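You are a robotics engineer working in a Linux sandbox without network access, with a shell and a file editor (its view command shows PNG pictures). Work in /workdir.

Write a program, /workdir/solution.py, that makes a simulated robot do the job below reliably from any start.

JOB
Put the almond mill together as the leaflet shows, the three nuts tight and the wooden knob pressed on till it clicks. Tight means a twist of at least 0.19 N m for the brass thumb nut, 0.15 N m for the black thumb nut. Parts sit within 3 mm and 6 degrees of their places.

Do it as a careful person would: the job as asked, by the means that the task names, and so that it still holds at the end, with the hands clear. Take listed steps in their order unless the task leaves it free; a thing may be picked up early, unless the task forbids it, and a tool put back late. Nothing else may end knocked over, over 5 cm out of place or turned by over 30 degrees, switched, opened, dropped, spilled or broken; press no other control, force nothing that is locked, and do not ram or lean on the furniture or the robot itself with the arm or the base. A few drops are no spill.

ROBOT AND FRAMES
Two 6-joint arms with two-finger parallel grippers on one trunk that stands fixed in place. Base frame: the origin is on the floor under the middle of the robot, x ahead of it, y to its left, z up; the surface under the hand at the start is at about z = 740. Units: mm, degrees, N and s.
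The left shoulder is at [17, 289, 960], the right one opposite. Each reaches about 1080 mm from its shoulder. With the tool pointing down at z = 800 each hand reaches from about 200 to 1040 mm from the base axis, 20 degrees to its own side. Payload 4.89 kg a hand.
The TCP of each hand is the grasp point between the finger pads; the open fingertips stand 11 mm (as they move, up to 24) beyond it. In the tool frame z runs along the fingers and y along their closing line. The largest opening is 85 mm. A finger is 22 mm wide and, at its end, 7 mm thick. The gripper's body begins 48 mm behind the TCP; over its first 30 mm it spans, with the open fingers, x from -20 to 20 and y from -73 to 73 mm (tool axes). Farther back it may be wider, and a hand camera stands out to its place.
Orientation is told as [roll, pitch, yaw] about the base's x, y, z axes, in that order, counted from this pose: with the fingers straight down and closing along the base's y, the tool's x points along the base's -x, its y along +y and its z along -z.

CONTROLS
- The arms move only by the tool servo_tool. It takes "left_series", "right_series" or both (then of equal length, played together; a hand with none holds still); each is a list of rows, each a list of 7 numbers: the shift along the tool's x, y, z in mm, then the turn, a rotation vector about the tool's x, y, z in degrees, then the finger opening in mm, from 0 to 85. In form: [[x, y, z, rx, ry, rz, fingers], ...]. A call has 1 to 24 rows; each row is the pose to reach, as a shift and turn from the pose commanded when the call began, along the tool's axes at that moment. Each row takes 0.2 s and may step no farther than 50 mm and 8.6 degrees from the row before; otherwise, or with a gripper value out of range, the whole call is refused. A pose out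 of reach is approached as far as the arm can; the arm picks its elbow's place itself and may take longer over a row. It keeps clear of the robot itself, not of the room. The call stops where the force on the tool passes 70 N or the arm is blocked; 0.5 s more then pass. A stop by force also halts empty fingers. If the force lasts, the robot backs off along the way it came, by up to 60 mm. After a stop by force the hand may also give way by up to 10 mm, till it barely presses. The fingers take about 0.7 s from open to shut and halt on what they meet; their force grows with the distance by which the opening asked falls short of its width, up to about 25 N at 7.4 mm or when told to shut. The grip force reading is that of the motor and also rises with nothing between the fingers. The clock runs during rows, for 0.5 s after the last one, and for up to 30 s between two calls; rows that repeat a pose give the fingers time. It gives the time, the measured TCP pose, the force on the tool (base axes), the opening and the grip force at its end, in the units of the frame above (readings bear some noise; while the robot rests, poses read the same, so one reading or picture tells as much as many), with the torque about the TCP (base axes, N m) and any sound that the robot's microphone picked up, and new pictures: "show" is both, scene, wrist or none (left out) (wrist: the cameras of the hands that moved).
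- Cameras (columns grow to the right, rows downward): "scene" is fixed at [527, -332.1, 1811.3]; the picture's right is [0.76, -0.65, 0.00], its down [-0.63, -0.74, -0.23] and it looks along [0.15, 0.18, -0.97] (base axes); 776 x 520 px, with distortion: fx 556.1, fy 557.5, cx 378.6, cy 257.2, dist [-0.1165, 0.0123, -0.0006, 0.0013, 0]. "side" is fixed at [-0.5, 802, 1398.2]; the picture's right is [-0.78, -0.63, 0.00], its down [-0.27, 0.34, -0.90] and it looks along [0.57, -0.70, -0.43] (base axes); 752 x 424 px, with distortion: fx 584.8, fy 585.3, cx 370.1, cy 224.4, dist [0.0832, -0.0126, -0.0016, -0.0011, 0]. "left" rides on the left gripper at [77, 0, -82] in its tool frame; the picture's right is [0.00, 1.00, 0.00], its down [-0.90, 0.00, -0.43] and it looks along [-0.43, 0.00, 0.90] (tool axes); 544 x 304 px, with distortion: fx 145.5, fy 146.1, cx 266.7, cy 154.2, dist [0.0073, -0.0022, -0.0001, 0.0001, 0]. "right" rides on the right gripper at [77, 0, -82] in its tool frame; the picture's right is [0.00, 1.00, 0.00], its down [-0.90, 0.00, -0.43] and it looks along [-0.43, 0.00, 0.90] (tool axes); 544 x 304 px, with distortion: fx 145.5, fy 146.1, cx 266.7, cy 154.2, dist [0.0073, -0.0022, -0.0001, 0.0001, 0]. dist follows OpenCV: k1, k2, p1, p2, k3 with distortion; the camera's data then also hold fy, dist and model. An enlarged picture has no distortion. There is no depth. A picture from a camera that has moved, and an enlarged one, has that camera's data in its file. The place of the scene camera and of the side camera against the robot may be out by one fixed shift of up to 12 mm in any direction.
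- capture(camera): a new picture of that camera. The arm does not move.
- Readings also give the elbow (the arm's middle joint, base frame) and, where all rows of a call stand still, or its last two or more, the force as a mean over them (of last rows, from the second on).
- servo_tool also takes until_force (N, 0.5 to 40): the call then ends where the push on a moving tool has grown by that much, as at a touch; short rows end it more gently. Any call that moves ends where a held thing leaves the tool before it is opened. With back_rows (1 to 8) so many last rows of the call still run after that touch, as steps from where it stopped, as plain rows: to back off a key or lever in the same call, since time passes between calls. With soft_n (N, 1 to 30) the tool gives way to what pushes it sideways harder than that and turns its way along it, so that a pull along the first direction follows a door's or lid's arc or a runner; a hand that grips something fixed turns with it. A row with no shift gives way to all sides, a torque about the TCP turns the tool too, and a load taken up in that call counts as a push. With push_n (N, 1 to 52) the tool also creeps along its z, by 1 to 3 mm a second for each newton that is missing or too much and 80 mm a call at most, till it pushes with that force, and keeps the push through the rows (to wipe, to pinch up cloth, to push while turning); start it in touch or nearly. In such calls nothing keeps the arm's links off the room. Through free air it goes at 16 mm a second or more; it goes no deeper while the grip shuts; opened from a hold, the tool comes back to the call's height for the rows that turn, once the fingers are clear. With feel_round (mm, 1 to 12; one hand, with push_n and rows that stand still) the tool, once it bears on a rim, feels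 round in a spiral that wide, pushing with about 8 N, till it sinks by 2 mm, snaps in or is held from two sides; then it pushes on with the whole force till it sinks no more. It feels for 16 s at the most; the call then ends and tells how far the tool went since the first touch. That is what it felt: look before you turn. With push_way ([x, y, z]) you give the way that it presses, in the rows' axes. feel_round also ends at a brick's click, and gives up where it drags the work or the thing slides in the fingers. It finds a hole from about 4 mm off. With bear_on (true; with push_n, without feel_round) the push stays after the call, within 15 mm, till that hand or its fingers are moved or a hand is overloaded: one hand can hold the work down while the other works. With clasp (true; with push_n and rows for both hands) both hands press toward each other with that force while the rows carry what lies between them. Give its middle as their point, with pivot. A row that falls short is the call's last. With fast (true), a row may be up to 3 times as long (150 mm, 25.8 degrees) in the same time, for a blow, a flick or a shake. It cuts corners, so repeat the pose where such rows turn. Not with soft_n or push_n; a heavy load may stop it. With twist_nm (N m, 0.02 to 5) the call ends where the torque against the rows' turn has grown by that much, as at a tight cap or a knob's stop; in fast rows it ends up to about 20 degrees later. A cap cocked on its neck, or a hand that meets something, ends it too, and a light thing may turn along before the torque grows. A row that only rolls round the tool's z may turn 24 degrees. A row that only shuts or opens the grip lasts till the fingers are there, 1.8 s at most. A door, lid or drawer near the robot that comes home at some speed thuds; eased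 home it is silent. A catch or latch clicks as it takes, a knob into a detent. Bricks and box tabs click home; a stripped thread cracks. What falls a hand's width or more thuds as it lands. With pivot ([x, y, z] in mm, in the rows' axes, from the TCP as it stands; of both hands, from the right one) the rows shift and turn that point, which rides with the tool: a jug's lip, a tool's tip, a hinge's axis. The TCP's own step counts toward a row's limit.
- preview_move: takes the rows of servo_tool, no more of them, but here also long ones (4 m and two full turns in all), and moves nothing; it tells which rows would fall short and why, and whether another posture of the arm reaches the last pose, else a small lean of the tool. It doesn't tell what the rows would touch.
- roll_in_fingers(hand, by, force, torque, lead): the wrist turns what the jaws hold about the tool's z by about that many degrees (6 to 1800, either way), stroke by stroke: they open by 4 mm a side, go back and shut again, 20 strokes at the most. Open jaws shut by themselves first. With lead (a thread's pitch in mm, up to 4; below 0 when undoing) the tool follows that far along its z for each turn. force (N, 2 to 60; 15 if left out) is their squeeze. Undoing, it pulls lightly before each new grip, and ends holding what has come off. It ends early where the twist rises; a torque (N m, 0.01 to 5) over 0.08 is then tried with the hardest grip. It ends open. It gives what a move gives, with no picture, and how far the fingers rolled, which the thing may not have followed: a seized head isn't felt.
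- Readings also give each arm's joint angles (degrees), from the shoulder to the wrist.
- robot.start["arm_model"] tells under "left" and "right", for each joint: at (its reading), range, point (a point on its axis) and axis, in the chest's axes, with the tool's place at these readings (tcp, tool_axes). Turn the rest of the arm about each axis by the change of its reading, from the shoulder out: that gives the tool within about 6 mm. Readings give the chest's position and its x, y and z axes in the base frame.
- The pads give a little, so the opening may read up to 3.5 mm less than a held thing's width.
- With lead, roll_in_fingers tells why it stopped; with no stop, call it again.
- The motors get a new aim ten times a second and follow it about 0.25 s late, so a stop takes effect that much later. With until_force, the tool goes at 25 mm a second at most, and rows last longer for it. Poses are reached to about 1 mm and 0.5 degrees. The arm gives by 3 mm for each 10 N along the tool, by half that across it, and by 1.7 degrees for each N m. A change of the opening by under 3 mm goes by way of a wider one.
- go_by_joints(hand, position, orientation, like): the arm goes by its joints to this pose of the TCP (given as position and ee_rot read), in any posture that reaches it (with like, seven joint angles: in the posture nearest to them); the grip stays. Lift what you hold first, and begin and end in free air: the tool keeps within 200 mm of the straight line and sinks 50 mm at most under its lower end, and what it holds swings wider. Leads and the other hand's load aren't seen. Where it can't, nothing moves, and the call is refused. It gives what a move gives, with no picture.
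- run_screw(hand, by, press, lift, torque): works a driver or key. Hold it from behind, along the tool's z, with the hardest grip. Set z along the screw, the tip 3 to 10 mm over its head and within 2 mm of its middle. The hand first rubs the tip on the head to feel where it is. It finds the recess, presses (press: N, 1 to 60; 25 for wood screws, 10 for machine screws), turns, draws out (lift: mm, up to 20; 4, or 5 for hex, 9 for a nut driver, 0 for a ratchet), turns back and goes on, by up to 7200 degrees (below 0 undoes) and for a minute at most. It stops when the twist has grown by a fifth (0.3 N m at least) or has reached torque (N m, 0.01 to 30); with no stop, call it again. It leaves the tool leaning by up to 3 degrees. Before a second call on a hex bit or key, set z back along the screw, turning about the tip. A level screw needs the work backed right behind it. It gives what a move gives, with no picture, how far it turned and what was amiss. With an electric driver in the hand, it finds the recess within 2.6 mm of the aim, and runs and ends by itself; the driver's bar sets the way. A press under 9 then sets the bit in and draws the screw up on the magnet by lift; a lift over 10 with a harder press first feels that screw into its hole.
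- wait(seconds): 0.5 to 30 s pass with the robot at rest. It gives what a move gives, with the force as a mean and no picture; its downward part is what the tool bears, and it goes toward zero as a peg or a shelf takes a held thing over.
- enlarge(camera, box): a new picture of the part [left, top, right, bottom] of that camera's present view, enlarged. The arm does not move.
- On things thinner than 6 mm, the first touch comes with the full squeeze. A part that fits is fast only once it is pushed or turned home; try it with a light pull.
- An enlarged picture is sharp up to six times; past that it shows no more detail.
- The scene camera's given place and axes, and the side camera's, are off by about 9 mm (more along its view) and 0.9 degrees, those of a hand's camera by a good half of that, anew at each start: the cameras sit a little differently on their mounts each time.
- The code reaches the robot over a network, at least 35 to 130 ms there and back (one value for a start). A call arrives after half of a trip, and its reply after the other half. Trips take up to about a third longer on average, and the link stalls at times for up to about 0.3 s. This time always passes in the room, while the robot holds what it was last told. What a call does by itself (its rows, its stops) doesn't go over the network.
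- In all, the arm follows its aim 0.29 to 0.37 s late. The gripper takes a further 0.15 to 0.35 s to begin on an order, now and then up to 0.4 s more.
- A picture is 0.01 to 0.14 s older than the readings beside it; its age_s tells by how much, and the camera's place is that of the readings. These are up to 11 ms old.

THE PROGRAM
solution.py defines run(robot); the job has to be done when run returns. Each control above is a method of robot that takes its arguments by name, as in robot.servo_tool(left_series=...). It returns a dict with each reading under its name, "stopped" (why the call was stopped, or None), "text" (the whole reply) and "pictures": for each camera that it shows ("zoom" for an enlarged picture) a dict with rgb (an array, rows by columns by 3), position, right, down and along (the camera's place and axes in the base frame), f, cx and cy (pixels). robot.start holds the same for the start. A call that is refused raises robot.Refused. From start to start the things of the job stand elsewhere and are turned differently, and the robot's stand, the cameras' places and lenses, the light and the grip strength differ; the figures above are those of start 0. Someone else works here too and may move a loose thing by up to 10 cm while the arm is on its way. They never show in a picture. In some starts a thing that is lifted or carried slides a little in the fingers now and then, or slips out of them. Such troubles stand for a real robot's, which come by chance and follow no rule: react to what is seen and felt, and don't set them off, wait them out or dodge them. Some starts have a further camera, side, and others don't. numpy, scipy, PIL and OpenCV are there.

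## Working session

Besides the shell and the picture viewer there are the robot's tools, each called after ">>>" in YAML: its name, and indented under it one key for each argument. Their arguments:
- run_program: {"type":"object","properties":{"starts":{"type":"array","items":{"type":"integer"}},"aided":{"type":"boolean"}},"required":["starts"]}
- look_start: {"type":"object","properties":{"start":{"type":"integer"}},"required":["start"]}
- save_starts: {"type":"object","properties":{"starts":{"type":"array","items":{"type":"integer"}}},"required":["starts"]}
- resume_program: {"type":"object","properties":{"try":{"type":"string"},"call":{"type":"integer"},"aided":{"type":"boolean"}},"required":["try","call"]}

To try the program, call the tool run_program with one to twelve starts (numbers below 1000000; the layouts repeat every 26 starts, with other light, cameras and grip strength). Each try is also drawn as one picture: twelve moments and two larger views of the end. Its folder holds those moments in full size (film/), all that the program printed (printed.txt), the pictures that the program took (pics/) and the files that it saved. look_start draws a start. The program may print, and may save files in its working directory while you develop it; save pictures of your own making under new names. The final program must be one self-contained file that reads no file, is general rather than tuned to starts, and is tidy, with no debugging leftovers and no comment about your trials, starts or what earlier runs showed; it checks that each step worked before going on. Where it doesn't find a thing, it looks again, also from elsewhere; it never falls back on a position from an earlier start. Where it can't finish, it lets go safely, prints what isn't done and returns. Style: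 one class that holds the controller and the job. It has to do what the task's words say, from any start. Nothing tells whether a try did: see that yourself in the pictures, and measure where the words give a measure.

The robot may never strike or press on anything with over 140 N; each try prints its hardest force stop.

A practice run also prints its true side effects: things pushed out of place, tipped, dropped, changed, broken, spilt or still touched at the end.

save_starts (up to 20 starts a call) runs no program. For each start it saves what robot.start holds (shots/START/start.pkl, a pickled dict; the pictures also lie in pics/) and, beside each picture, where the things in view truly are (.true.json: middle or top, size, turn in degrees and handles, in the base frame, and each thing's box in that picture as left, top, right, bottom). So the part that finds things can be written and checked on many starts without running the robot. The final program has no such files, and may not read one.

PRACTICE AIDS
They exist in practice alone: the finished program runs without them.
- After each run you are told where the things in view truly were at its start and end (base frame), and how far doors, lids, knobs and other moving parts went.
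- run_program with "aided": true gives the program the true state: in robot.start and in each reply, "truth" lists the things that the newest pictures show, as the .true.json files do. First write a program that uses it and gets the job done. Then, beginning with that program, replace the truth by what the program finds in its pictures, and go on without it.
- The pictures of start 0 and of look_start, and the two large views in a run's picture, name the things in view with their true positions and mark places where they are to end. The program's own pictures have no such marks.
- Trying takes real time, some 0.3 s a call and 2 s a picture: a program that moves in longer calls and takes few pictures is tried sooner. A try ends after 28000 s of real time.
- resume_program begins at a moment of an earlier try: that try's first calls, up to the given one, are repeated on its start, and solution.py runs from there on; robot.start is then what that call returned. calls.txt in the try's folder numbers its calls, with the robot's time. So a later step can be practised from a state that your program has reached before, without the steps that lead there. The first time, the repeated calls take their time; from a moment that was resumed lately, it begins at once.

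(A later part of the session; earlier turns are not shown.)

```bash
cd /workdir/dev; ls; wc -l src/*.py; cat ed.py; cat mk.sh; cat harness.py; cat x6.py x8.py x9.py x10.py
```

```text
a.png
b.png
base.py
body.pkl
c.png
cal0.py
cal1.py
col0.py
d.png
dims.py
dims2.py
e1.py
e2.py
e3.py
e4.py
e5.py
e6.py
e7.py
e8.py
ed.py
fake.py
g0.png
g1.png
geo.py
harness.py
ld.py
leaf.png
leaf_a.png
leaf_b.png
leaf_c.png
m.py
mk.sh
mosaic.py
room0.py
shapes0.py
sr.py
src
src_v0
src_v1
src_v2
src_v3
src_v4
src_v5
src_v6
sv.py
t0.py
t1.py
t10.py
t11.py
t12.py
t2.py
t3.py
t4.py
t5.py
t6.py
t7.py
t8.py
t9.py
tr.py
u.py
why.py
x1.py
x10.py
x2.py
x3.py
x4.py
x5.py
x6.py
x7.py
x8.py
x9.py
xlib.py
   199 src/a_geo.py
   151 src/b_parts.py
   151 src/c_vision.py
   297 src/d_survey.py
   575 src/e_ctrl.py
   244 src/f_find.py
   749 src/g_job.py
  2366 total
def sub(path, old, new):
    s = open(path).read()
    assert s.count(old) == 1, (path, old, s.count(old))
    open(path, 'w').write(s.replace(old, new))
def between(path, start, end, new):
    s = open(path).read()
    a = s.index(start); b = s.index(end, a) if end else len(s)
    open(path, 'w').write(s[:a] + new + s[b:])
A,B,C,D,E,F,G=('/workdir/dev/src/'+n+'.py' for n in 'a_geo b_parts c_vision d_survey e_ctrl f_find g_job'.split());H='/workdir/dev/harness.py'
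#!/bin/bash
# mk.sh EXP : solution.py = src + harness + EXP
cd /workdir/dev; cat src/[a-y]_*.py harness.py "$1" > ../solution.py; python3 -c "import ast;ast.parse(open('../solution.py').read())"


# ================================================================ DEV
import sys, pickle, os, time, glob, traceback, json
np.set_printoptions(suppress=True, precision=2, linewidth=170)
KINDS = {k.name: k for k in (BODY, DRAWER, BUSH, SPINDLE, CONE, RING, HOPPER, BRIDGE, BRASS_NUT, COLLAR, CRANK, BLACK_NUT, KNOB, BLOCK, LEAFLET)}
def truth_pose(t):
    k = KINDS[t['name']]; at = pose([*t['centre'][:2], t['foot_top_z'][0]], t['yaw'])
    if k is DRAWER: at = at @ spin(90) @ shift(-28.5)
    if k is CRANK: at = at @ shift(-38.1)
    return at
class Pk(pickle.Pickler):
    def persistent_id(s, o):
        return o.name if isinstance(o, Rec) and getattr(o, 'name', None) in KINDS and hasattr(o, 'creases') else None
class Up(pickle.Unpickler):
    def persistent_load(s, n): return KINDS[n]
_refine = refine
DBG = Rec(n=0, job=None)
def overlay(view, edges, at, name, note=''):
    im = view.rgb[..., ::-1].astype(np.uint8).copy()
    if len(edges.points):
        for q in edge_pixels(view, edges, at)[0]: cv2.circle(im, tuple(np.int32(np.clip(q * 16, -1e6, 1e6))), 9, (0, 0, 255), -1, cv2.LINE_AA, 4)
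    cv2.putText(im, note, (2, 12), 0, .42, (255, 255, 0)); os.makedirs('fit', exist_ok=True); cv2.imwrite(f'fit/{name}.jpg', im)
_match = match
def report(view, edges, f):
    if DBG.job is not None and not getattr(DBG, 'quiet', False):
        DBG.n += 1; who = '/'.join(x.name for x in traceback.extract_stack()[-4:-2])
        note = f'{DBG.job.n}.{DBG.n} {who} sup {f.support:.2f} n {f.count}'
        overlay(view, edges, f.pose, f'{DBG.job.n:03d}_{DBG.n}', note); DBG.job.log('  fit', note, f.x, '->', f.pose[:3, 3], round(bearing(f.pose[:3, 0]), 1))
    return f
def refine(view, edges, *a, **k):
    return report(view, edges, _refine(view, edges, *a, **k))
def match(view, edges, *a):
    DBG.quiet = True; f = _match(view, edges, *a); DBG.quiet = False
    return report(view, edges, f)
class Dev(MillJob):
    def __init__(s, robot):
        DBG.job = s; s.logf = open('log.txt', 'w'); os.makedirs('ck', exist_ok=True)
        if 'arm_model' in robot.start and robot.start.get('clock', 0) == 0:
            MillJob.__init__(s, robot); s.n = 0; s.resumed = False
        else:
            cands = []
            for t, c in RESUME:
                st = Up(open(f'/workdir/runs/{t}/ck/{c}.pkl', 'rb')).load()
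                cands.append((abs(st['readings']['clock'] - robot.start.get('clock', st['readings']['clock'])) + sum(length(np.subtract(st['readings'][h + '_position'], robot.start.get(h + '_position', st['readings'][h + '_position']))) for h in SIDES), len(cands), st))
            s.foreign = []; s.hints = []; s.__dict__.update(min(cands)[2]); [t.kind.__dict__.setdefault('leanings', []) for t in s.things]; [t.__dict__.setdefault('rough', t.sighted is not None) for t in s.things]; s.robot = robot; s.resumed = True; s.readings.update(robot.start)
    def log(s, *a):
        print(*a, file=s.logf, flush=True)
    def say(s, *a):
        if not str(a[0]).startswith(globals().get('QUIET', ('done', '  seen', '  crank', '  drawer', '  caught'))): print(*a)
        s.log(*a)
    def save(s):
        st = {k: v for k, v in s.__dict__.items() if k not in ('robot', 'logf')}; st['readings'] = {k: v for k, v in s.readings.items() if k != 'pictures'}
        Pk(open(f'ck/{s.n}.pkl', 'wb')).dump(st)
    def call(s, control, **a):
        s.save(); r = MillJob.call(s, control, **a); s.n += 1; DBG.n = 0
        who = '/'.join(f.name for f in traceback.extract_stack()[:-1] if f.name not in ('play', 'line', '<module>', 'run', 'call', '_run_module_as_main', '_run_code', 'look_at'))[-60:]
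        hs = [h for h in SIDES if h + '_series' in a or a.get('hand') == h]
        o = {k: v for k, v in a.items() if not k.endswith('series') and k not in ('box', 'hand', 'camera')}
        txt = [l for l in r['text'].split('\n') if not l.startswith(('left', 'right', 'clock', 'chest', 'hardest press', 'picture', 'truth'))] if hs or control == 'wait' else ''
        s.last = (f"{s.n} t{s.readings['clock']:.0f} {who} {control if control != 'servo_tool' else ''} {o or ''} " + ' '.join(
            f"{h[0].upper()} {r[h + '_position']} {r[h + '_ee_rot']} F{r[h + '_contact_force']} T{r[h + '_wrist_torque']} w{r[h + '_width']}" for h in hs) + f" {r['stopped'] or ''} {' | '.join(txt)[:400]}")
        s.log(s.last); return r
    def seed(s):
        s.things = [make_thing(KINDS[t['name']], truth_pose(t)) for t in s.readings['truth'] if t['name'] in KINDS]
        s.body = [t for t in s.things if t.kind is BODY][0]; s.body.margin = 0.7; s.body.seat = shift()
    def true_off(s, thing, at):
        c = [t for t in s.readings.get('truth') or [] if t['name'] == thing.kind.name]
        if not c: return ''
        t = min(c, key=lambda t: length((truth_pose(t) - at)[:3, 3])); d = (truth_pose(t) - at)[:3, 3]
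        return f"T{d} yaw {wrap(bearing(truth_pose(t)[:3, 0]) - bearing(at[:3, 0]), thing.kind.turns or 1):.0f} tilt {t['tilt']}"
    def true_hold(s, hand): return s.true_off(s.load[hand], s.load[hand].pose)
    wh = []
    def where(s): s.wh = s.wh + [s.stage]; return '/'.join(f.name for f in traceback.extract_tb(sys.exc_info()[2])[1:])
    def stop_here(s):
        s.save(); return s.stage >= globals().get('STOP', 99) or s.wh.count(s.stage) >= globals().get('MOST', 3)
    def first(s, kind):
        return [t for t in s.things if t.kind is kind and t.seat is None][0]
    def show(s, *kinds):
        for t in s.readings.get('truth') or []:
            if any(t['name'] == k.name for k in kinds):
                rel = inv(s.body.pose) @ truth_pose(t); s.say('   T', t['name'], rel[:3, 3], 'yaw', round(bearing(rel[:3, 0])), 'tilt', t['tilt'])
RESUME=[]
def run(robot):
    s=Dev(robot)
    try: s.run()
    except Exception: s.say(traceback.format_exc()[-900:])
    s.save(); print('calls',s.n,'clock',round(s.readings['clock']))
RESUME=[]
def run(robot):
    s=Dev(robot); rng=np.random.default_rng(int(abs(robot.start['left_position'][0]*10)))
    try:
        s.withdraw(); s.survey(); s.strangers=[t for t in s.strangers if t.pose[1,3]>300]
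        for thing in [t for t in s.things if t.seat is None and t.kind is not BLOCK]:
            try:
                home=thing.pose; spots=s.free_spots(thing)
                mid=apply(home,thing.kind.form.middle)
                spot=spots[0] if thing.kind is SPINDLE or mid[0]>860 or mid[1]<-480 or s.from_edge(mid)<110 else np.r_[mid[:2],740]
                plan=None
                for _ in range(3):
                    plan=s.plan(thing,[raised(thing.pose,150)],lambda *a:0.)
                    if plan is None or s.take(thing,plan): break
                if plan is None or not s.load[plan.hand]: print('skip',thing.kind.name); continue
                h=plan.hand
                for _ in range(30):
                    a=rng.uniform(0,360); tilt=rng.uniform(10,55); height=rng.uniform(60,150)
                    at=shift(*spot+height*UP)@spin(a)@pose(pitch=tilt)@spin(-a)@shift(*-thing.pose[:3,3])@thing.pose
                    tool=s.holding(h,at)
                    if s.gaps(h,[tool],85,thing).min()>12: break
                s.travel(h,tool)
                s.load[h]=thing.held=None; s.opening[h]=min(85,thing.gripped+25)
                d=unit(np.array([650,-100,0])-spot*[1,1,0])
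                s.play(h,[shift(*d*k*7+3*k*UP)@s.tool(h) for k in range(1,6)])
                s.line(h,raised(s.tool(h),30)); s.call('wait',seconds=1.5); s.call('capture',camera='scene')
                c=[t for t in s.readings['truth'] if t['name']==thing.kind.name]
                t=min(c,key=lambda t:length(t['centre'][:2]-spot[:2])) if c else None
                print(thing.kind.name,round(tilt),round(height),t and (np.round(t['centre']-spot),t['tilt']))
                thing.pose=shift(*t['centre'][:2],740)@shift(*-thing.kind.form.middle*[1,1,0]) if t else shift(0,0,0)
                thing.margin=12
            except (Trouble,robot.Refused) as e:
                print('T',thing.kind.name,e)
                s.withdraw()
        s.withdraw(); print('survey from',s.n+1); s.chart_bench('scene'); s.save(); truth=s.readings['truth']
        s.call('capture',camera='scene'); truth=s.readings['truth']; pickle.dump(truth,open('truth.pkl','wb'))
        for t in truth:
            if t['name'] in KINDS and t['name'] not in ('leaflet','mill body','parts block') and t['centre'][2]>700:
                try:
                    c=np.array(t['centre']); top=t['foot_top_z'][1]
                    def cost(ch): return crowding(s.gaps(ch[0],[ch[1]],45)-5)+length((ch[1]-s.tool(ch[0]))[:3,3])/300+abs(ch[2])/20
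                    h,tool,_=cheapest([(h,pointing([c[0],c[1],top+58],y,tl),tl) for h in SIDES for y in range(0,360,45) for tl in (0,25)],cost,'no look')
                    s.park(s.other(h)); s.travel(h,tool,45); r=max(t['size'])/2
                    s.look(h,c+lattice([-r,r],[-r,r],[0]),14); s.log('closeup',s.n,t)
                except (Trouble,robot.Refused) as e: print('T',t['name'],e)
        s.withdraw()
    except Exception: s.say(traceback.format_exc()[-900:])
    s.save(); print('calls',s.n)
RESUME=[]
P_DROP=0.45
class Drop(Dev):
    carrying=False; dropped=()
    def hold_over(s,hand,seat,lift):
        s.carrying=s.stage not in s.dropped and s.rng.random()<P_DROP; s.dropped=(*s.dropped,s.stage)
        try: MillJob.hold_over(s,hand,seat,lift)
        finally: s.carrying=False
    def play(s,hand,poses,**o):
        if not (s.carrying and s.load[hand] and len(poses)>2): return MillJob.play(s,hand,poses,**o)
        s.carrying=False; th=s.load[hand]; k=int(s.rng.integers(0,len(poses)-2)); poses=poses[:k+3]
        if k>15: MillJob.play(s,hand,poses[:k-10]); poses=poses[k-10:]; k=10
        rows=[[*untwist(inv(s.tool(hand))@p).tolist(),0 if i<k else min(85,th.gripped+16)] for i,p in enumerate(poses)]
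        s.call('servo_tool',**{hand+'_series':rows}); at=inv(s.body.pose)@th.pose; s.opening[hand]=rows[-1][6]
        s.load[hand]=th.held=None; s.things=[t for t in s.things if t is not th]; s.exits[hand]=[s.tool(hand)[:3,3]+40*UP]
        s.call('wait',seconds=1); s.call('capture',camera='scene')
        print('DROP',th.kind.name,s.n,'from',at[:3,3].round(),[(apply(inv(s.body.pose),t['centre']).round(),t['tilt']) for t in s.readings['truth'] if t['name']==th.kind.name])
        raise Trouble('test')
def run(robot):
    s=Drop(robot); s.rng=np.random.default_rng(int(abs(robot.start['left_position'][0]*10)))
    try: s.run()
    except Exception: s.say(traceback.format_exc()[-900:])
    s.save(); print('calls',s.n,'clock',round(s.readings['clock']))
RESUME=[('030_start94',152),('030_start120',76),('025_start61',45),('025_start63',188),('024_start35',208),('024_start36',216),('024_start39',210)]
MORE=1
SHOVE=False
QUIET=('zzz',)
def run(robot):
    global STOP
    s=Dev(robot); STOP=s.stage+MORE; s.wh=[]
    try:
        s.withdraw(); s.survey()
        if SHOVE: s.inspect(s.first(DRAWER)); s.shove(s.first(DRAWER))
        s.run()
    except Exception: s.say(traceback.format_exc()[-900:])
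    s.save(); print('calls',s.n,'clock',round(s.readings['clock']))
```

```bash
cd /workdir/dev; sed -n 1,620p src/g_job.py
```

```text
    # ------------------------------------------------------------ bringing parts

    def movable(self):
        return [t for t in self.things if t.seat is None and not among(t.kind, (BLOCK, SPINDLE))]

    def blockers(self, cost, keep):
        """As few loose parts as must go for cost(things to ignore) to be finite. None if that would not help."""
        blockers = [t for t in self.movable() if t is not keep]
        if cost(blockers) == np.inf:
            return None
        for thing in sorted(blockers, key=lambda t: -t.kind.form.radius):
            rest = [t for t in blockers if t is not thing]
            blockers = rest if cost(rest) < np.inf else blockers
        return blockers

    def stuck(self, thing):
        """Whether not even a makeshift grip can get at the thing."""
        thing.cramped = thing.cramped or self.picking(thing) == np.inf
        return self.picking(thing) == np.inf

    def free_up(self, thing):
        """Sets aside the parts that keep the fingers from the thing or, if there are none, the thing itself."""
        if thing.rough and self.picking(thing) == np.inf and self.inspect(thing):
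            return
        blockers = self.blockers(partial(self.picking, thing), thing)
        if blockers is None or any(map(self.stuck, blockers)):
            thing.cramped = True
            blockers = self.blockers(partial(self.picking, thing), thing)
        for other in blockers or ():
            self.set_aside(other)
        if thing.cramped or not blockers:
            self.set_aside(thing)

    def fetch(self, thing, goals, place_cost, hands=SIDES):
        """Takes the thing in a grip that suits one of the goals, making room or setting it down elsewhere if need be."""
        for _ in range(8):
            plan = self.plan(thing, goals, place_cost, hands)
            if plan is None:
                self.free_up(thing)
            elif self.take(thing, plan):
                return plan
        raise Trouble(f"no way to take the {thing.kind.name}")

    def room_at(self, points, ignore):
        """How far each point is from the nearest thing."""
        return np.min([gap(solid, apply(inv(thing.pose), points)) for thing in [*self.room, *self.strangers, *self.things]
                       if not among(thing, ignore) for solid in thing.kind.form.solids], axis=0)

    def from_edge(self, points):
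        return -apply(inv(self.front_edge), points)[..., 0]

    def free_spots(self, thing):
        """A few places on the bench with room all round, best in the reach of both hands, the best first."""
        spots = lattice(np.arange(380, 860, 25), np.arange(-450, 260, 25), [self.table_height() + 4])
        reserved = [gap(BODY_AND_LANE, apply(inv(at), spots)) for at in [self.body.pose, *self.track]]
        room = np.min([self.room_at(spots, [thing]), self.from_edge(spots) - 30, *reserved], axis=0) - thing.kind.form.radius
        cost = length(spots - thing.pose[:3, 3]) / 8 + length(spots[:, :2] - [560, -40]) / 8 - np.minimum(room, 80)
        for hand in SIDES:
            cost += 60 * (self.posture(hand, [shift(*spot + 70 * UP) @ DOWN for spot in spots]).reach < 3)
        cost += 100 * (length(spots - thing.pose[:3, 3]) < 40)
        chosen = []
        for k in np.argsort(cost):
            if room[k] > 15 and len(chosen) < 4 and all(length(spots[k] - spot) > 90 for spot in chosen):
                chosen.append(spots[k] - [0, 0, 4])
        return chosen

    @staticmethod
    def resting(kind, rest, spot):
        """The poses in which a part can lie on the spot in this way."""
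        return [lying(kind, rest, spot, yaw) @ spin(a) for yaw in range(0, 360, 30)
                for a in range(0, 360, 15 if kind.grip_x is None and not stands(rest) else 360)]

    def set_aside(self, thing):
        """Moves a part to a free spot, as near to upright as one grip can bring it."""
        if self.stuck(thing) and thing.rough:
            self.inspect(thing)
        for rest, spot in product(thing.kind.rests, self.free_spots(thing)):
            for _ in range(3):
                plan = self.plan(thing, self.resting(thing.kind, rest, spot), self.lowering_cost(thing, 50))
                if plan is None:
                    break
                if self.take(thing, plan):
                    return self.put_down(plan.hand, plan.goal)
        self.shove(thing)

    def shove(self, thing):
        """Pushes a part that no grip can get at out into the open, with the shut fingers."""
        def cost(choice):
            hand, way, turn = choice
            swept, tool = np.vstack([points + k * way for k in (0.25, 0.5, 0.75, 1)]), behind(way, turn)
            if self.room_at(swept, [thing]).min() < min(room - 2.5, 4) or self.from_edge(swept).min() < 30:
                return np.inf
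            return (crowding(self.gaps(hand, [raised(tool, h) for h in (0, 30, 60, 100)], 0, care=0.4))
                    + crowding(self.gaps(hand, [shift(*k * way) @ tool for k in span(0.5, 0.25) + 0.5], 0, ignore=[thing], care=0.4))
                    + max(0.0, 45 - self.room_at(points + way, [thing]).min()) / 4 + length(way) / 50)

        def behind(way, turn):
            back = np.min((points - middle) @ unit(way)) - 18
            return pointing([*(middle + back * unit(way))[:2], points[:, 2].min() + 2.5 + finger_tip(0)], bearing(way) + turn)

        points, middle = apply(thing.pose, thing.kind.form.skin), apply(thing.pose, thing.kind.form.middle)
        room, along = self.room_at(points, [thing]).min(), bearing(thing.pose[:3, 2 * (thing.kind.grip_x is None)])
        ways = [spin(along + a)[:3, 0] * d for a in range(0, 360, 90 if thing.kind.leanings else 45) for d in (60, 110, 170)]
        hand, way, turn = cheapest(product(SIDES, ways, range(0, 360, 90)), cost, f"no way to move the {thing.kind.name}")
        self.park(self.other(hand))
        self.travel(hand, raised(behind(way, turn), 100), 0)
        if self.touch(hand, behind(way, turn), 5) or self.touch(hand, shift(*way) @ self.tool(hand), 6):
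            self.exits[hand] = [self.tool(hand)[:3, 3] + 100 * UP]
            raise Trouble(f"the {thing.kind.name} does not slide")
        self.line(hand, shift(*-8 * unit(way)) @ self.tool(hand))
        self.line(hand, raised(self.tool(hand), 100))
        self.exits[hand] = []
        thing.pose, thing.cramped, thing.rough = shift(*way - 8 * unit(way)) @ thing.pose, False, True

    def put_back(self, hand):
        """Sets what the hand holds down on a free spot."""
        thing = self.load[hand]
        cost = self.lowering_cost(thing, 50)
        for rest, spot in product(thing.kind.rests, self.free_spots(thing)):
            least, goal = min(((cost(hand, at, inv(thing.held)) + length(untwist(inv(thing.pose) @ at)[3:]) / 60, at)
                               for at in self.resting(thing.kind, rest, spot)), key=lambda pair: pair[0])
            if least < np.inf:
                return self.put_down(hand, goal)
        raise Trouble(f"no place to set the {thing.kind.name} down")

    def holding(self, hand, at):
        """The tool pose that holds the load at this pose."""
        return at @ inv(self.load[hand].held)

    def put_down(self, hand, goal):
        self.travel(hand, self.holding(hand, raised(goal, 45)))
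        self.check_hold(hand)
        self.line(hand, self.holding(hand, raised(goal, 8)))
        self.touch(hand, self.holding(hand, raised(goal, -2)), 4, 3)
        thing = self.load[hand]
        self.let_go(hand, 50)
        thing.pose, thing.cramped, thing.rough = goal, False, True

    def loose(self, kind):
        """The loose part of this kind that is easiest to bring to the body."""
        found = self.on_bench(kind) or self.search_for(kind)
        return min(found, key=lambda t: (len(found) > 1 and self.picking(t) == np.inf,
                                         length((t.pose - self.body.pose)[:3, 3]) - 1000 * t.pose[2, 2]))

    def built(self, kind):
        return next(t for t in self.things if t.kind is kind and t.seat is not None)

    def hold_over(self, hand, seat, lift):
        """Carries the load to lift mm over its seat and takes fresh bearings there."""
        self.travel(hand, self.holding(hand, raised(self.body.pose @ seat, lift)))
        self.find_mill(hand)
        self.check_hold(hand)
        self.tare(hand)

    def bring(self, kind, seat, lift, upright=False):
        """Fetches a part and holds it over its seat. Returns the hand and the seat, turned as it suits."""
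        thing = self.loose(kind)
        goals = [self.body.pose @ seat @ spin(a) for a in range(0, 360, kind.turns or 15)]
        plan = self.fetch(thing, goals, self.lowering_cost(thing, lift, upright))
        seat = inv(self.body.pose) @ plan.goal
        self.hold_over(plan.hand, seat, lift)
        return plan.hand, seat

    # ------------------------------------------------------------ feeling parts into place

    def tare(self, hand):
        self.call("wait", seconds=0.5)
        self.free_force[hand] = self.force(hand)

    def aim(self, hand, goal, point=(0, 0, 0), back=UP):
        """Brings a point of the tool to its place, as exactly as the joints resolve across the way back."""
        self.line(hand, shift(*3 * back) @ goal)
        for k in range(4):
            miss = apply(goal, point) - apply(self.tool(hand), point)
            if k and length(np.cross(miss, back)) < 0.3:
                break
            self.line(hand, shift(*miss + 2 * (k % 2) * back) @ self.tool(hand))

    def probe(self, hand, step):
        """Moves the tool by so little that it cannot press hard, and returns the push that it then meets."""
        goal = shift(*step) @ self.tool(hand)
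        self.play(hand, self.between(hand, [self.tool(hand), goal], 3) + [goal] * 2)
        return (self.free_force[hand] - self.force(hand)) @ unit(step)

    def to_go(self, hand, at, back=UP):
        """How far the load still is from this pose, along the way back."""
        return (self.load[hand].pose - at)[:3, 3] @ back

    def advance(self, hand, at, short, back=UP):
        """Moves the load straight on until it is short mm from this pose."""
        for _ in range(4):
            way = self.to_go(hand, at, back) - short
            if way < 2 or not self.touch(hand, shift(*-way * back) @ self.tool(hand), 6):
                return
            if (self.force(hand) - self.free_force[hand]) @ back > 5:
                break
        raise Trouble(f"the {self.load[hand].kind.name} met something")

    def feel_past(self, hand, at, catch, turns=(), back=UP):
        """Eases the load past a rim that lies catch mm before its place, and returns that place as it was felt."""
        thing = self.load[hand]
        across = unit(np.cross(back, [0.6, 0.8, 0] if back[2] else UP))
        ring = [np.cos(a) * across + np.sin(a) * np.cross(back, across) for a in np.radians([0, 180, 60, 240, 120, 300])]
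        tries = [np.zeros(6), *([0, 0, 0, 0, 0, a] for a in turns), *([*r * d, 0, 0, 0] for r in (0.9, 1.8) for d in ring)]
        self.advance(hand, at, catch + 6, back)
        steers = 3
        while tries:
            change = tries.pop(0)
            tried = nudged(at, change)
            self.aim(hand, self.holding(hand, shift(*(catch + 2.5) * back) @ tried), thing.held[:3, 3], back)
            step = self.to_go(hand, at, back) - catch + 1.6
            for _ in range(4):
                if self.probe(hand, -step * back) > 4.2:
                    break
                if self.to_go(hand, at, back) < catch - 2.8:
                    return tried
                step = 2.0
            sideways = np.cross(back, np.cross(self.force(hand) - self.free_force[hand], back))
            self.say("  caught", thing.kind.name, self.n, catch, np.array(change, float), round(self.to_go(hand, at, back), 1), self.force(hand) - self.free_force[hand], self.true_off(thing, at))  # DEV
            if steers and length(sideways) > 1.5:
                steers -= 1
                tries.insert(0, np.add(change, [*unit(sideways), 0, 0, 0]))
            self.line(hand, shift(*7 * back) @ self.tool(hand))
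            self.check_hold(hand)
        raise Trouble(f"the {thing.kind.name} does not go on")

    def press_home(self, hand, at, back=UP, push=2.0):
        """Takes the load the last of the way and makes sure that it bears on its seat with this push."""
        self.advance(hand, at, 3, back)
        step = self.to_go(hand, at, back) + 1.0
        for _ in range(2 + round(push / 2)):
            if self.probe(hand, -step * back) > push:
                break
            step = 1.4
        if not -2 - push / 2 < self.to_go(hand, at, back) < 2:
            raise Trouble(f"the {self.load[hand].kind.name} does not reach its seat")

    def settle(self, thing, seat):
        """Counts the thing as part of the mill, at this pose on the body."""
        thing.seat, thing.pose, thing.margin = seat, self.body.pose @ seat, 1.0
        thing.stage = thing.stage or self.stage

    def check_seated(self, hand, thing):
        """Looks whether the part is in its place, and notes how the spindle's squares are turned."""
        def fit_turned(angle):
            at = self.fit_on_level(view, thing, 3, 6 * (kind.turns == 90), thing.pose @ spin(angle)).pose
            sigma = [1, 1, 1, 1, 1, 2 * bool(kind.turns)]
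            return refine(view, self.edges(view, thing, at), partial(in_space, at), sigma, (6, 4, 2.5, 2))

        kind = thing.kind
        view = self.look_at(hand, thing, 8, 1.5 * KNURL_BLUR)
        fit = max(map(fit_turned, range(0, 90, 10 if kind is SPINDLE else 90)), key=lambda fit: fit.support)
        off = untwist(inv(thing.pose) @ fit.pose)
        self.say("  seen", kind.name, off, round(fit.support, 2), fit.count, self.true_off(thing, thing.pose))  # DEV
        if fit.support < 0.3 or abs(off[2]) > 2.5:
            raise Trouble(f"the {kind.name} is not in its place")
        if kind is SPINDLE:
            self.settle(thing, thing.seat @ spin(off[5]))

    def lower_onto(self, kind, seat, entry, catches, turns=()):
        """Lowers a part onto its seat. It is clear entry mm above that, and could catch at the heights given."""
        hand, seat = self.bring(kind, seat, entry + 25)
        thing, at = self.load[hand], self.body.pose @ seat
        self.line(hand, self.holding(hand, raised(at, entry + 6)))
        for catch in catches:
            at = self.feel_past(hand, at, catch, turns if catch == catches[-1] else ())
        self.press_home(hand, at)
        self.let_go(hand, entry + 35)
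        self.settle(thing, seat @ spin(untwist(inv(self.body.pose @ seat) @ at)[5]))
        return hand, thing

    def stack(self, kind, seat, entry, catches, turns=()):
        thing = self.left_on_mill(kind, seat, entry)
        off = thing and untwist(inv(self.body.pose @ seat) @ thing.pose)
        if thing and abs(off[2]) < 2:
            self.settle(thing, seat @ spin(off[5]))
        else:
            self.check_seated(*self.lower_onto(kind, seat, entry, catches, turns))
< truncated lines 279-332 >
...()

    def make_room_for(self, drawer):
        def cost(ignore):
            home, sliding = self.body.pose @ DRAWER_SEAT, self.drawer_cost(drawer, ignore)
            return min(sliding(hand, home, grip.at) for hand in SIDES for grip in grips)

        grips = self.grips(make_thing(DRAWER, self.body.pose @ DRAWER_SEAT))[:6]
        if self.blockers(cost, drawer) is None:
            self.slide_mill(cost)
        for thing in self.blockers(cost, drawer) or ():
            self.set_aside(thing)

    def slide_drawer_in(self):
        drawer = self.loose(DRAWER)
        self.make_room_for(drawer)
        hand = self.fetch(drawer, [self.body.pose @ DRAWER_SEAT], self.drawer_cost(drawer)).hand
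        self.hold_over(hand, DRAWER_SEAT @ shift(-91), 60)
        at = self.body.pose @ DRAWER_SEAT @ shift(z=3.1)
        back = -at[:3, 0]
        self.line(hand, self.holding(hand, at @ shift(-91, 0, 45)))
        self.advance(hand, at @ shift(-91), 0)
        self.exits[hand].insert(0, self.tool(hand)[:3, 3])
        at = self.feel_past(hand, at, 83.3, back=back)
        self.advance(hand, at, 36, back)
        self.probe(hand, -2 * UP)
        self.let_go(hand, 55)
        self.exits[hand] = []
        self.settle(drawer, DRAWER_SEAT @ shift(-36))

    def find_drawer(self, hand):
        """Looks at how far the drawer stands out of its slot."""
        drawer = self.built(DRAWER)
        self.find_mill(hand)
        view, at = self.look_at(hand, drawer, 8), drawer.pose
        fit = match(view, self.edges(view, drawer, at), [at], span(8, 0.5)[:, None] * at[:3, 0], 0.5,
                    in_space, [2, 0.7, 0.5, 0.3, 1, 1])
        if fit.support < 0.4:
            raise Trouble("the flour drawer is not in its slot")
        self.settle(drawer, inv(self.body.pose) @ fit.pose)
        self.say("  drawer", untwist(inv(DRAWER_SEAT) @ drawer.seat), fit.support)  # DEV
        return -(inv(DRAWER_SEAT) @ drawer.seat)[0, 3]

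    def shut_drawer(self):
        """Takes the drawer by its knob and eases it home."""
        def cost(choice):
            hand, grip = choice
            stroke = [drawer.pose @ shift(z=45) @ grip, drawer.pose @ grip, self.body.pose @ DRAWER_SEAT @ grip]
            return (crowding(self.gaps(hand, stroke, 30, ignore=[drawer])) + 3 * (1 + grip[2, 2])
                    + length((stroke[0] - self.tool(hand))[:3, 3]) / 300 + 0.5 * (grip[0, 0] > 0))

        drawer = self.built(DRAWER)
        grips = [pointing((-22, 0, 20.8), around, sign * tilt) @ shift(z=8 - finger_tip(DRAWER_KNOB))
                 for tilt in (0, 15, 30, 45) for around, sign in ((0, 1), (180, -1))]
        hand, grip = cheapest(product(SIDES, grips), cost, "no way to reach the drawer's knob")
        self.park(self.other(hand))
        self.travel(hand, raised(drawer.pose @ grip, 45), 30)
        self.find_drawer(hand)
        self.close_on(hand, drawer, drawer.pose @ grip, 45 * UP, DRAWER_KNOB)
        self.tare(hand)
        home = self.body.pose @ DRAWER_SEAT
        self.press_home(hand, home, -home[:3, 0], 7.5)
        self.let_go(hand, 45)
        self.settle(drawer, DRAWER_SEAT)
        if self.find_drawer(hand) > 1.8:
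            raise Trouble("the flour drawer is not shut")

    def fit_drawer(self):
        drawer = self.left_on_mill(DRAWER, DRAWER_SEAT, 45, np.array([0.0, -1.0, 0.0]))
        if drawer:
            self.settle(drawer, inv(self.body.pose) @ drawer.pose)
        else:
            self.slide_drawer_in()
        self.shut_drawer()

    # ------------------------------------------------------------ the nuts

    def start_nut(self, hand, seat, entry, thread):
        """Slips the nut over its stud as far as the thread, and centres the open fingers round it."""
        nut, at = self.load[hand], self.body.pose @ seat
        self.line(hand, self.holding(hand, raised(at, entry + 6)))
        self.press_home(hand, raised(self.feel_past(hand, at, entry), thread))
        self.let_go(hand, 3)
        self.settle(nut, seat)
        self.aim(hand, self.nut_grip(nut, bearing(-self.tool(hand)[:3, 0]), thread))
        return nut

    def reach_round(self, hand, nut, height=0.0):
        """Brings the open fingers round a nut that is height mm up its stud."""
        grip = self.nut_grip(nut, self.posture(hand, [self.nut_grip(nut, 0)]).heading[0], height)
        self.travel(hand, raised(grip, 45), nut.kind.width + 10)
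        if self.touch(hand, grip, 6):
            raise Trouble(f"the fingers do not get round the {nut.kind.name}")

    @staticmethod
    def nut_grip(nut, yaw, height=0.0):
        return pointing(apply(nut.pose, [0, 0, height + nut.kind.floor + finger_tip(nut.kind.width)]), yaw)

    def tighten(self, hand, nut, torque):
        """Runs the nut down in long strokes of the wrist, then pulls it up to well over the torque."""
        width = nut.kind.width
        for _ in range(12):
            self.wind_back(hand)
            self.set_fingers(hand, width - 6)
            if abs(self.width(hand) - width) > 3:
                raise Trouble(f"the {nut.kind.name} is not between the fingers")
            feed = np.clip((self.tool(hand) - self.nut_grip(nut, 0))[2, 3], 0, PITCH * STROKE / 360)
            tight = self.roll(hand, STROKE, feed, twist_nm=0.08)["stopped"] and self.pull_up(hand, torque)
            self.set_fingers(hand, width + 8)
            if tight:
                return
        raise Trouble(f"the {nut.kind.name} does not get tight")

    def wind_back(self, hand):
        self.roll(hand, self.posture(hand, [self.tool(hand)]).roll[0] - STROKE / 2)

    def pull_up(self, hand, torque):
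        """Twists a seated nut harder, and tells whether it has taken more than the torque."""
        reply = self.call("roll_in_fingers", hand=hand, by=200, torque=torque + 0.08, lead=PITCH)
        self.opening[hand] = self.width(hand)
        if "torque asked" in (reply["stopped"] or ""):
            return True
        # A weak grip slips on the knurl short of that margin: a slow stroke shows what the nut does bear.
        self.wind_back(hand)
        self.set_fingers(hand, 0)
        return bool(self.roll(hand, 70, step=3, twist_nm=torque + 0.025)["stopped"])

    def nut_on_stud(self, kind, seat):
        """A nut that is on its stud already, with how far up; else None and 0."""
        nut = self.left_on_mill(kind, seat, 10)
        height = nut and (inv(self.body.pose @ seat) @ nut.pose)[2, 3]
        if not nut or height > 8.5:
            return None, 0.0
        self.settle(nut, seat)
        return nut, max(height, 0.0)

    def fit_brass_nut(self, post):
        seat = shift(post, 0, 152)
        nut, height = self.nut_on_stud(BRASS_NUT, seat)
        if nut:
            turning = self.lowering_cost(nut, 40)
            hand = cheapest(SIDES, lambda h: turning(h, self.nut_grip(nut, 0), shift()) - SIDES[h] * nut.pose[1, 3] / 1000,
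                            "no hand reaches the brass thumb nut")
            self.park(self.other(hand))
            self.reach_round(hand, nut, height)
        else:
            hand, seat = self.bring(BRASS_NUT, seat, 36, upright=True)
            nut = self.start_nut(hand, seat, 11, 6)
        self.tighten(hand, nut, BRASS_TORQUE)
        self.line(hand, raised(self.tool(hand), 45))
        self.find_mill(hand)
        self.check_seated(hand, nut)

    # ------------------------------------------------------------ crank, black nut and knob

    @staticmethod
    def drooping(at, turn, droop):
        """A level crank's pose turned about the spindle and tipped over the collar's rim."""
        return at @ spin(turn) @ pose((14, 0, 0), pitch=droop) @ shift(-14)

    def plan_steadying(self, at, play=3):
        """The best way to hold the far end of the crank at this pose while the other hand turns the black nut."""
        def cost(choice):
            hand, grip = choice
            turner, hub = self.other(hand), apply(at, [0, 0, 38])
            ends = [at, *(self.drooping(at, turn, CRANK_DROOP) for turn in (play, -play))]
            stroke = [end @ grip @ shift(z=-d) for end in ends for d in (0, 25, 50)]
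            own = crowding(self.gaps(hand, stroke, 36, ignore=[t for t in self.things if t.kind is CRANK]))
            if own == np.inf:
                return own
            heading = self.posture(turner, [pointing(hub, 0)]).heading[0]
            sweep = [pointing(hub + h * UP, heading + a) for a in span(160, 20) for h in (0, 30)]
            return own + crowding(self.gaps(turner, sweep, 38, ignore=self.mill(), beside=stroke[0])) + 3 * (1 + grip[2, 2])

        grips = [pointing((74, 0, 3.7), around, sign * tilt) @ shift(z=12 - finger_tip(CRANK.width))
                 for tilt in (55, 65, 75) for around, sign in ((0, -1), (180, 1))]
        return min((Rec(cost=cost(c), hand=c[0], grip=c[1]) for c in product(SIDES, grips)), key=lambda p: p.cost)

    def swing_crank(self):
        """Turns the loose crank by its hub, without passing a brass nut, to where a hand can get at its far end."""
        def turn_cost(turn):
            return self.plan_steadying(crank.pose @ spin(turn), 6).cost + abs(turn) / 60

        def grip_cost(choice):
            hand, tool = choice
            stroke = [raised(tool, h) @ spin(-k * turn) for k in (0, 0.5, 1) for h in (0, 45)]
            return crowding(self.gaps(hand, stroke, 34, ignore=[crank])) + length((tool - self.tool(hand))[:3, 3]) / 400

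        crank = self.built(CRANK)
        angle = bearing(crank.seat[:3, 0])
        turn = cheapest(np.copysign(np.arange(45, 140, 10), angle) - angle, turn_cost, "no hand could steady the crank")
        tools = [crank.pose @ pointing((0, 0, 2.5 + finger_tip(CRANK.width)), around) for around in (0, 180)]
        hand, tool = cheapest(product(SIDES, tools), grip_cost, "no way to reach the crank's hub")
        self.park(self.other(hand))
        self.travel(hand, raised(tool, 45), 34)
        self.close_on(hand, crank, tool, 45 * UP, CRANK.width)
        self.roll(hand, -turn, step=8, twist_nm=0.4)
        self.let_go(hand, 70)
        self.set_crank(angle + turn)
        self.find_crank(hand, 30)
        self.park(hand)

    def fit_crank(self):
        square_end = self.built(SPINDLE).seat @ shift(z=123.5)
        seats = sorted((square_end @ spin(a) for a in range(0, 360, 90)),
                       key=lambda s: abs(wrap(bearing(s[:3, 0]) - ROOMY_BEARING)))
        self.placing = [(CRANK.form, seat) for seat in seats]
        if among(CRANK, self.missing()):
            hand, crank = self.look_over(apply(self.body.pose @ square_end, [0, 0, 40])), make_thing(CRANK, shift())
            self.settle(crank, seats[0])
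            self.things.append(crank)
            try:
                self.find_crank(hand, 190)
                return
            except Trouble:
                self.things.pop()
        seat = next((s for s in seats if self.plan_steadying(self.body.pose @ s, 6).cost < np.inf), seats[0])
        hand, _ = self.lower_onto(CRANK, seat, 20, [19, 6.8], turns=(10, -10, 20, -20, 30, -30))
        self.find_crank(hand, 20)

    def set_crank(self, angle):
        self.settle(self.built(CRANK), pose((0, 0, self.built(CRANK).seat[2, 3]), angle))
        for knob in (t for t in self.mill() if t.kind is KNOB):
            self.settle(knob, self.built(CRANK).seat @ KNOB_ON_CRANK)

    def find_crank(self, hand, turn):
        """Looks at how the crank is turned, and returns its pose as it droops and leans with the spindle."""
        crank = self.built(CRANK)
        drooping = partial(self.drooping, crank.pose)
        view = self.look(hand, np.vstack([apply(drooping(a, 0), CRANK.form.skin) for a in span(turn, 30)]), 12)
        shifts = level_shifts(2.4, 0.8)
        droops = [0, 1.5] if any(t.kind is BLACK_NUT for t in self.mill()) else np.arange(0, CRANK_DROOP + 4, 2)
        at, _ = max((search(view, self.edges(view, crank, drooping(around, np.mean(droops))),
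                            [drooping(*x) for x in lattice(around + span(10, 1), droops)], shifts, 0.8)
                     for around in span(turn - 10, 20)), key=lambda pair: pair[1])
        fit = match(view, self.edges(view, crank, at), [at @ pose(pitch=a, yaw=b) for a, b in lattice(span(2, 1), span(1, 1))],
                    lattice(span(1.8, 0.6), span(1.8, 0.6), span(0.6, 0.6)), 0.6, in_space, [1, 1, 0.5, 1, 2, 2])
        self.say("  crank", untwist(inv(crank.pose) @ fit.pose), round(fit.support, 2), fit.count, self.true_off(crank, fit.pose))  # DEV
        if fit.support < 0.45:
            self.stage = crank.stage
            raise Trouble("the crank is not on the spindle")
        self.set_crank(bearing((inv(self.body.pose) @ fit.pose)[:3, 0]))
        return fit.pose

    def steady_crank(self, helper, grip, drooping):
        """Takes hold of the crank's far end and lifts it level."""
        crank, tool = self.built(CRANK), drooping @ grip
        self.travel(helper, tool @ shift(z=-50), 36)
        crank.pose = drooping
        self.close_on(helper, crank, tool, -50 * tool[:3, 2], CRANK.width)
        self.line(helper, self.holding(helper, self.body.pose @ crank.seat), 3)

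    def fit_black_nut(self):
        """One hand holds the crank level, so that the spindle cannot turn, while the other screws the nut on."""
        seat = shift(z=180.4)
        nut, height = self.nut_on_stud(BLACK_NUT, seat)
        if self.plan_steadying(self.built(CRANK).pose).cost == np.inf:
            self.swing_crank()
        steady = self.plan_steadying(self.built(CRANK).pose)
        if steady.cost == np.inf:
            raise Trouble("no hand could steady the crank")
        hand, helper = self.other(steady.hand), steady.hand
        if nut:
            self.park(helper)
            self.travel(hand, self.nut_grip(nut, 0, 70), 40)
            self.steady_crank(helper, steady.grip, self.find_crank(hand, 20))
            self.reach_round(hand, nut, height)
        else:
            nut = self.loose(BLACK_NUT)
            goals = [self.body.pose @ seat @ spin(a) for a in range(0, 360, 15)]
            seat = inv(self.body.pose) @ self.fetch(nut, goals, self.lowering_cost(nut, 37, upright=True), [hand]).goal
            self.hold_over(hand, seat, 70)
            self.steady_crank(helper, steady.grip, self.find_crank(hand, 20))
            self.hold_over(hand, seat, 37)
            self.start_nut(hand, seat, 12.2, 7.3)
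        self.tighten(hand, nut, BLACK_TORQUE)
        self.line(hand, raised(self.tool(hand), 45))
        self.let_go(helper, 0)
        self.line(helper, self.tool(helper) @ shift(z=-50))
        self.park(helper)
        self.find_mill(hand)
        self.check_seated(hand, nut)

    def turn_crank(self):
        """Turns the crank, by the black nut, to where the leaflet shows it."""
        nut = self.built(BLACK_NUT)
        hand = self.look_over(nut.pose[:3, 3])
        for _ in range(4):
            self.find_crank(hand, 30)
```

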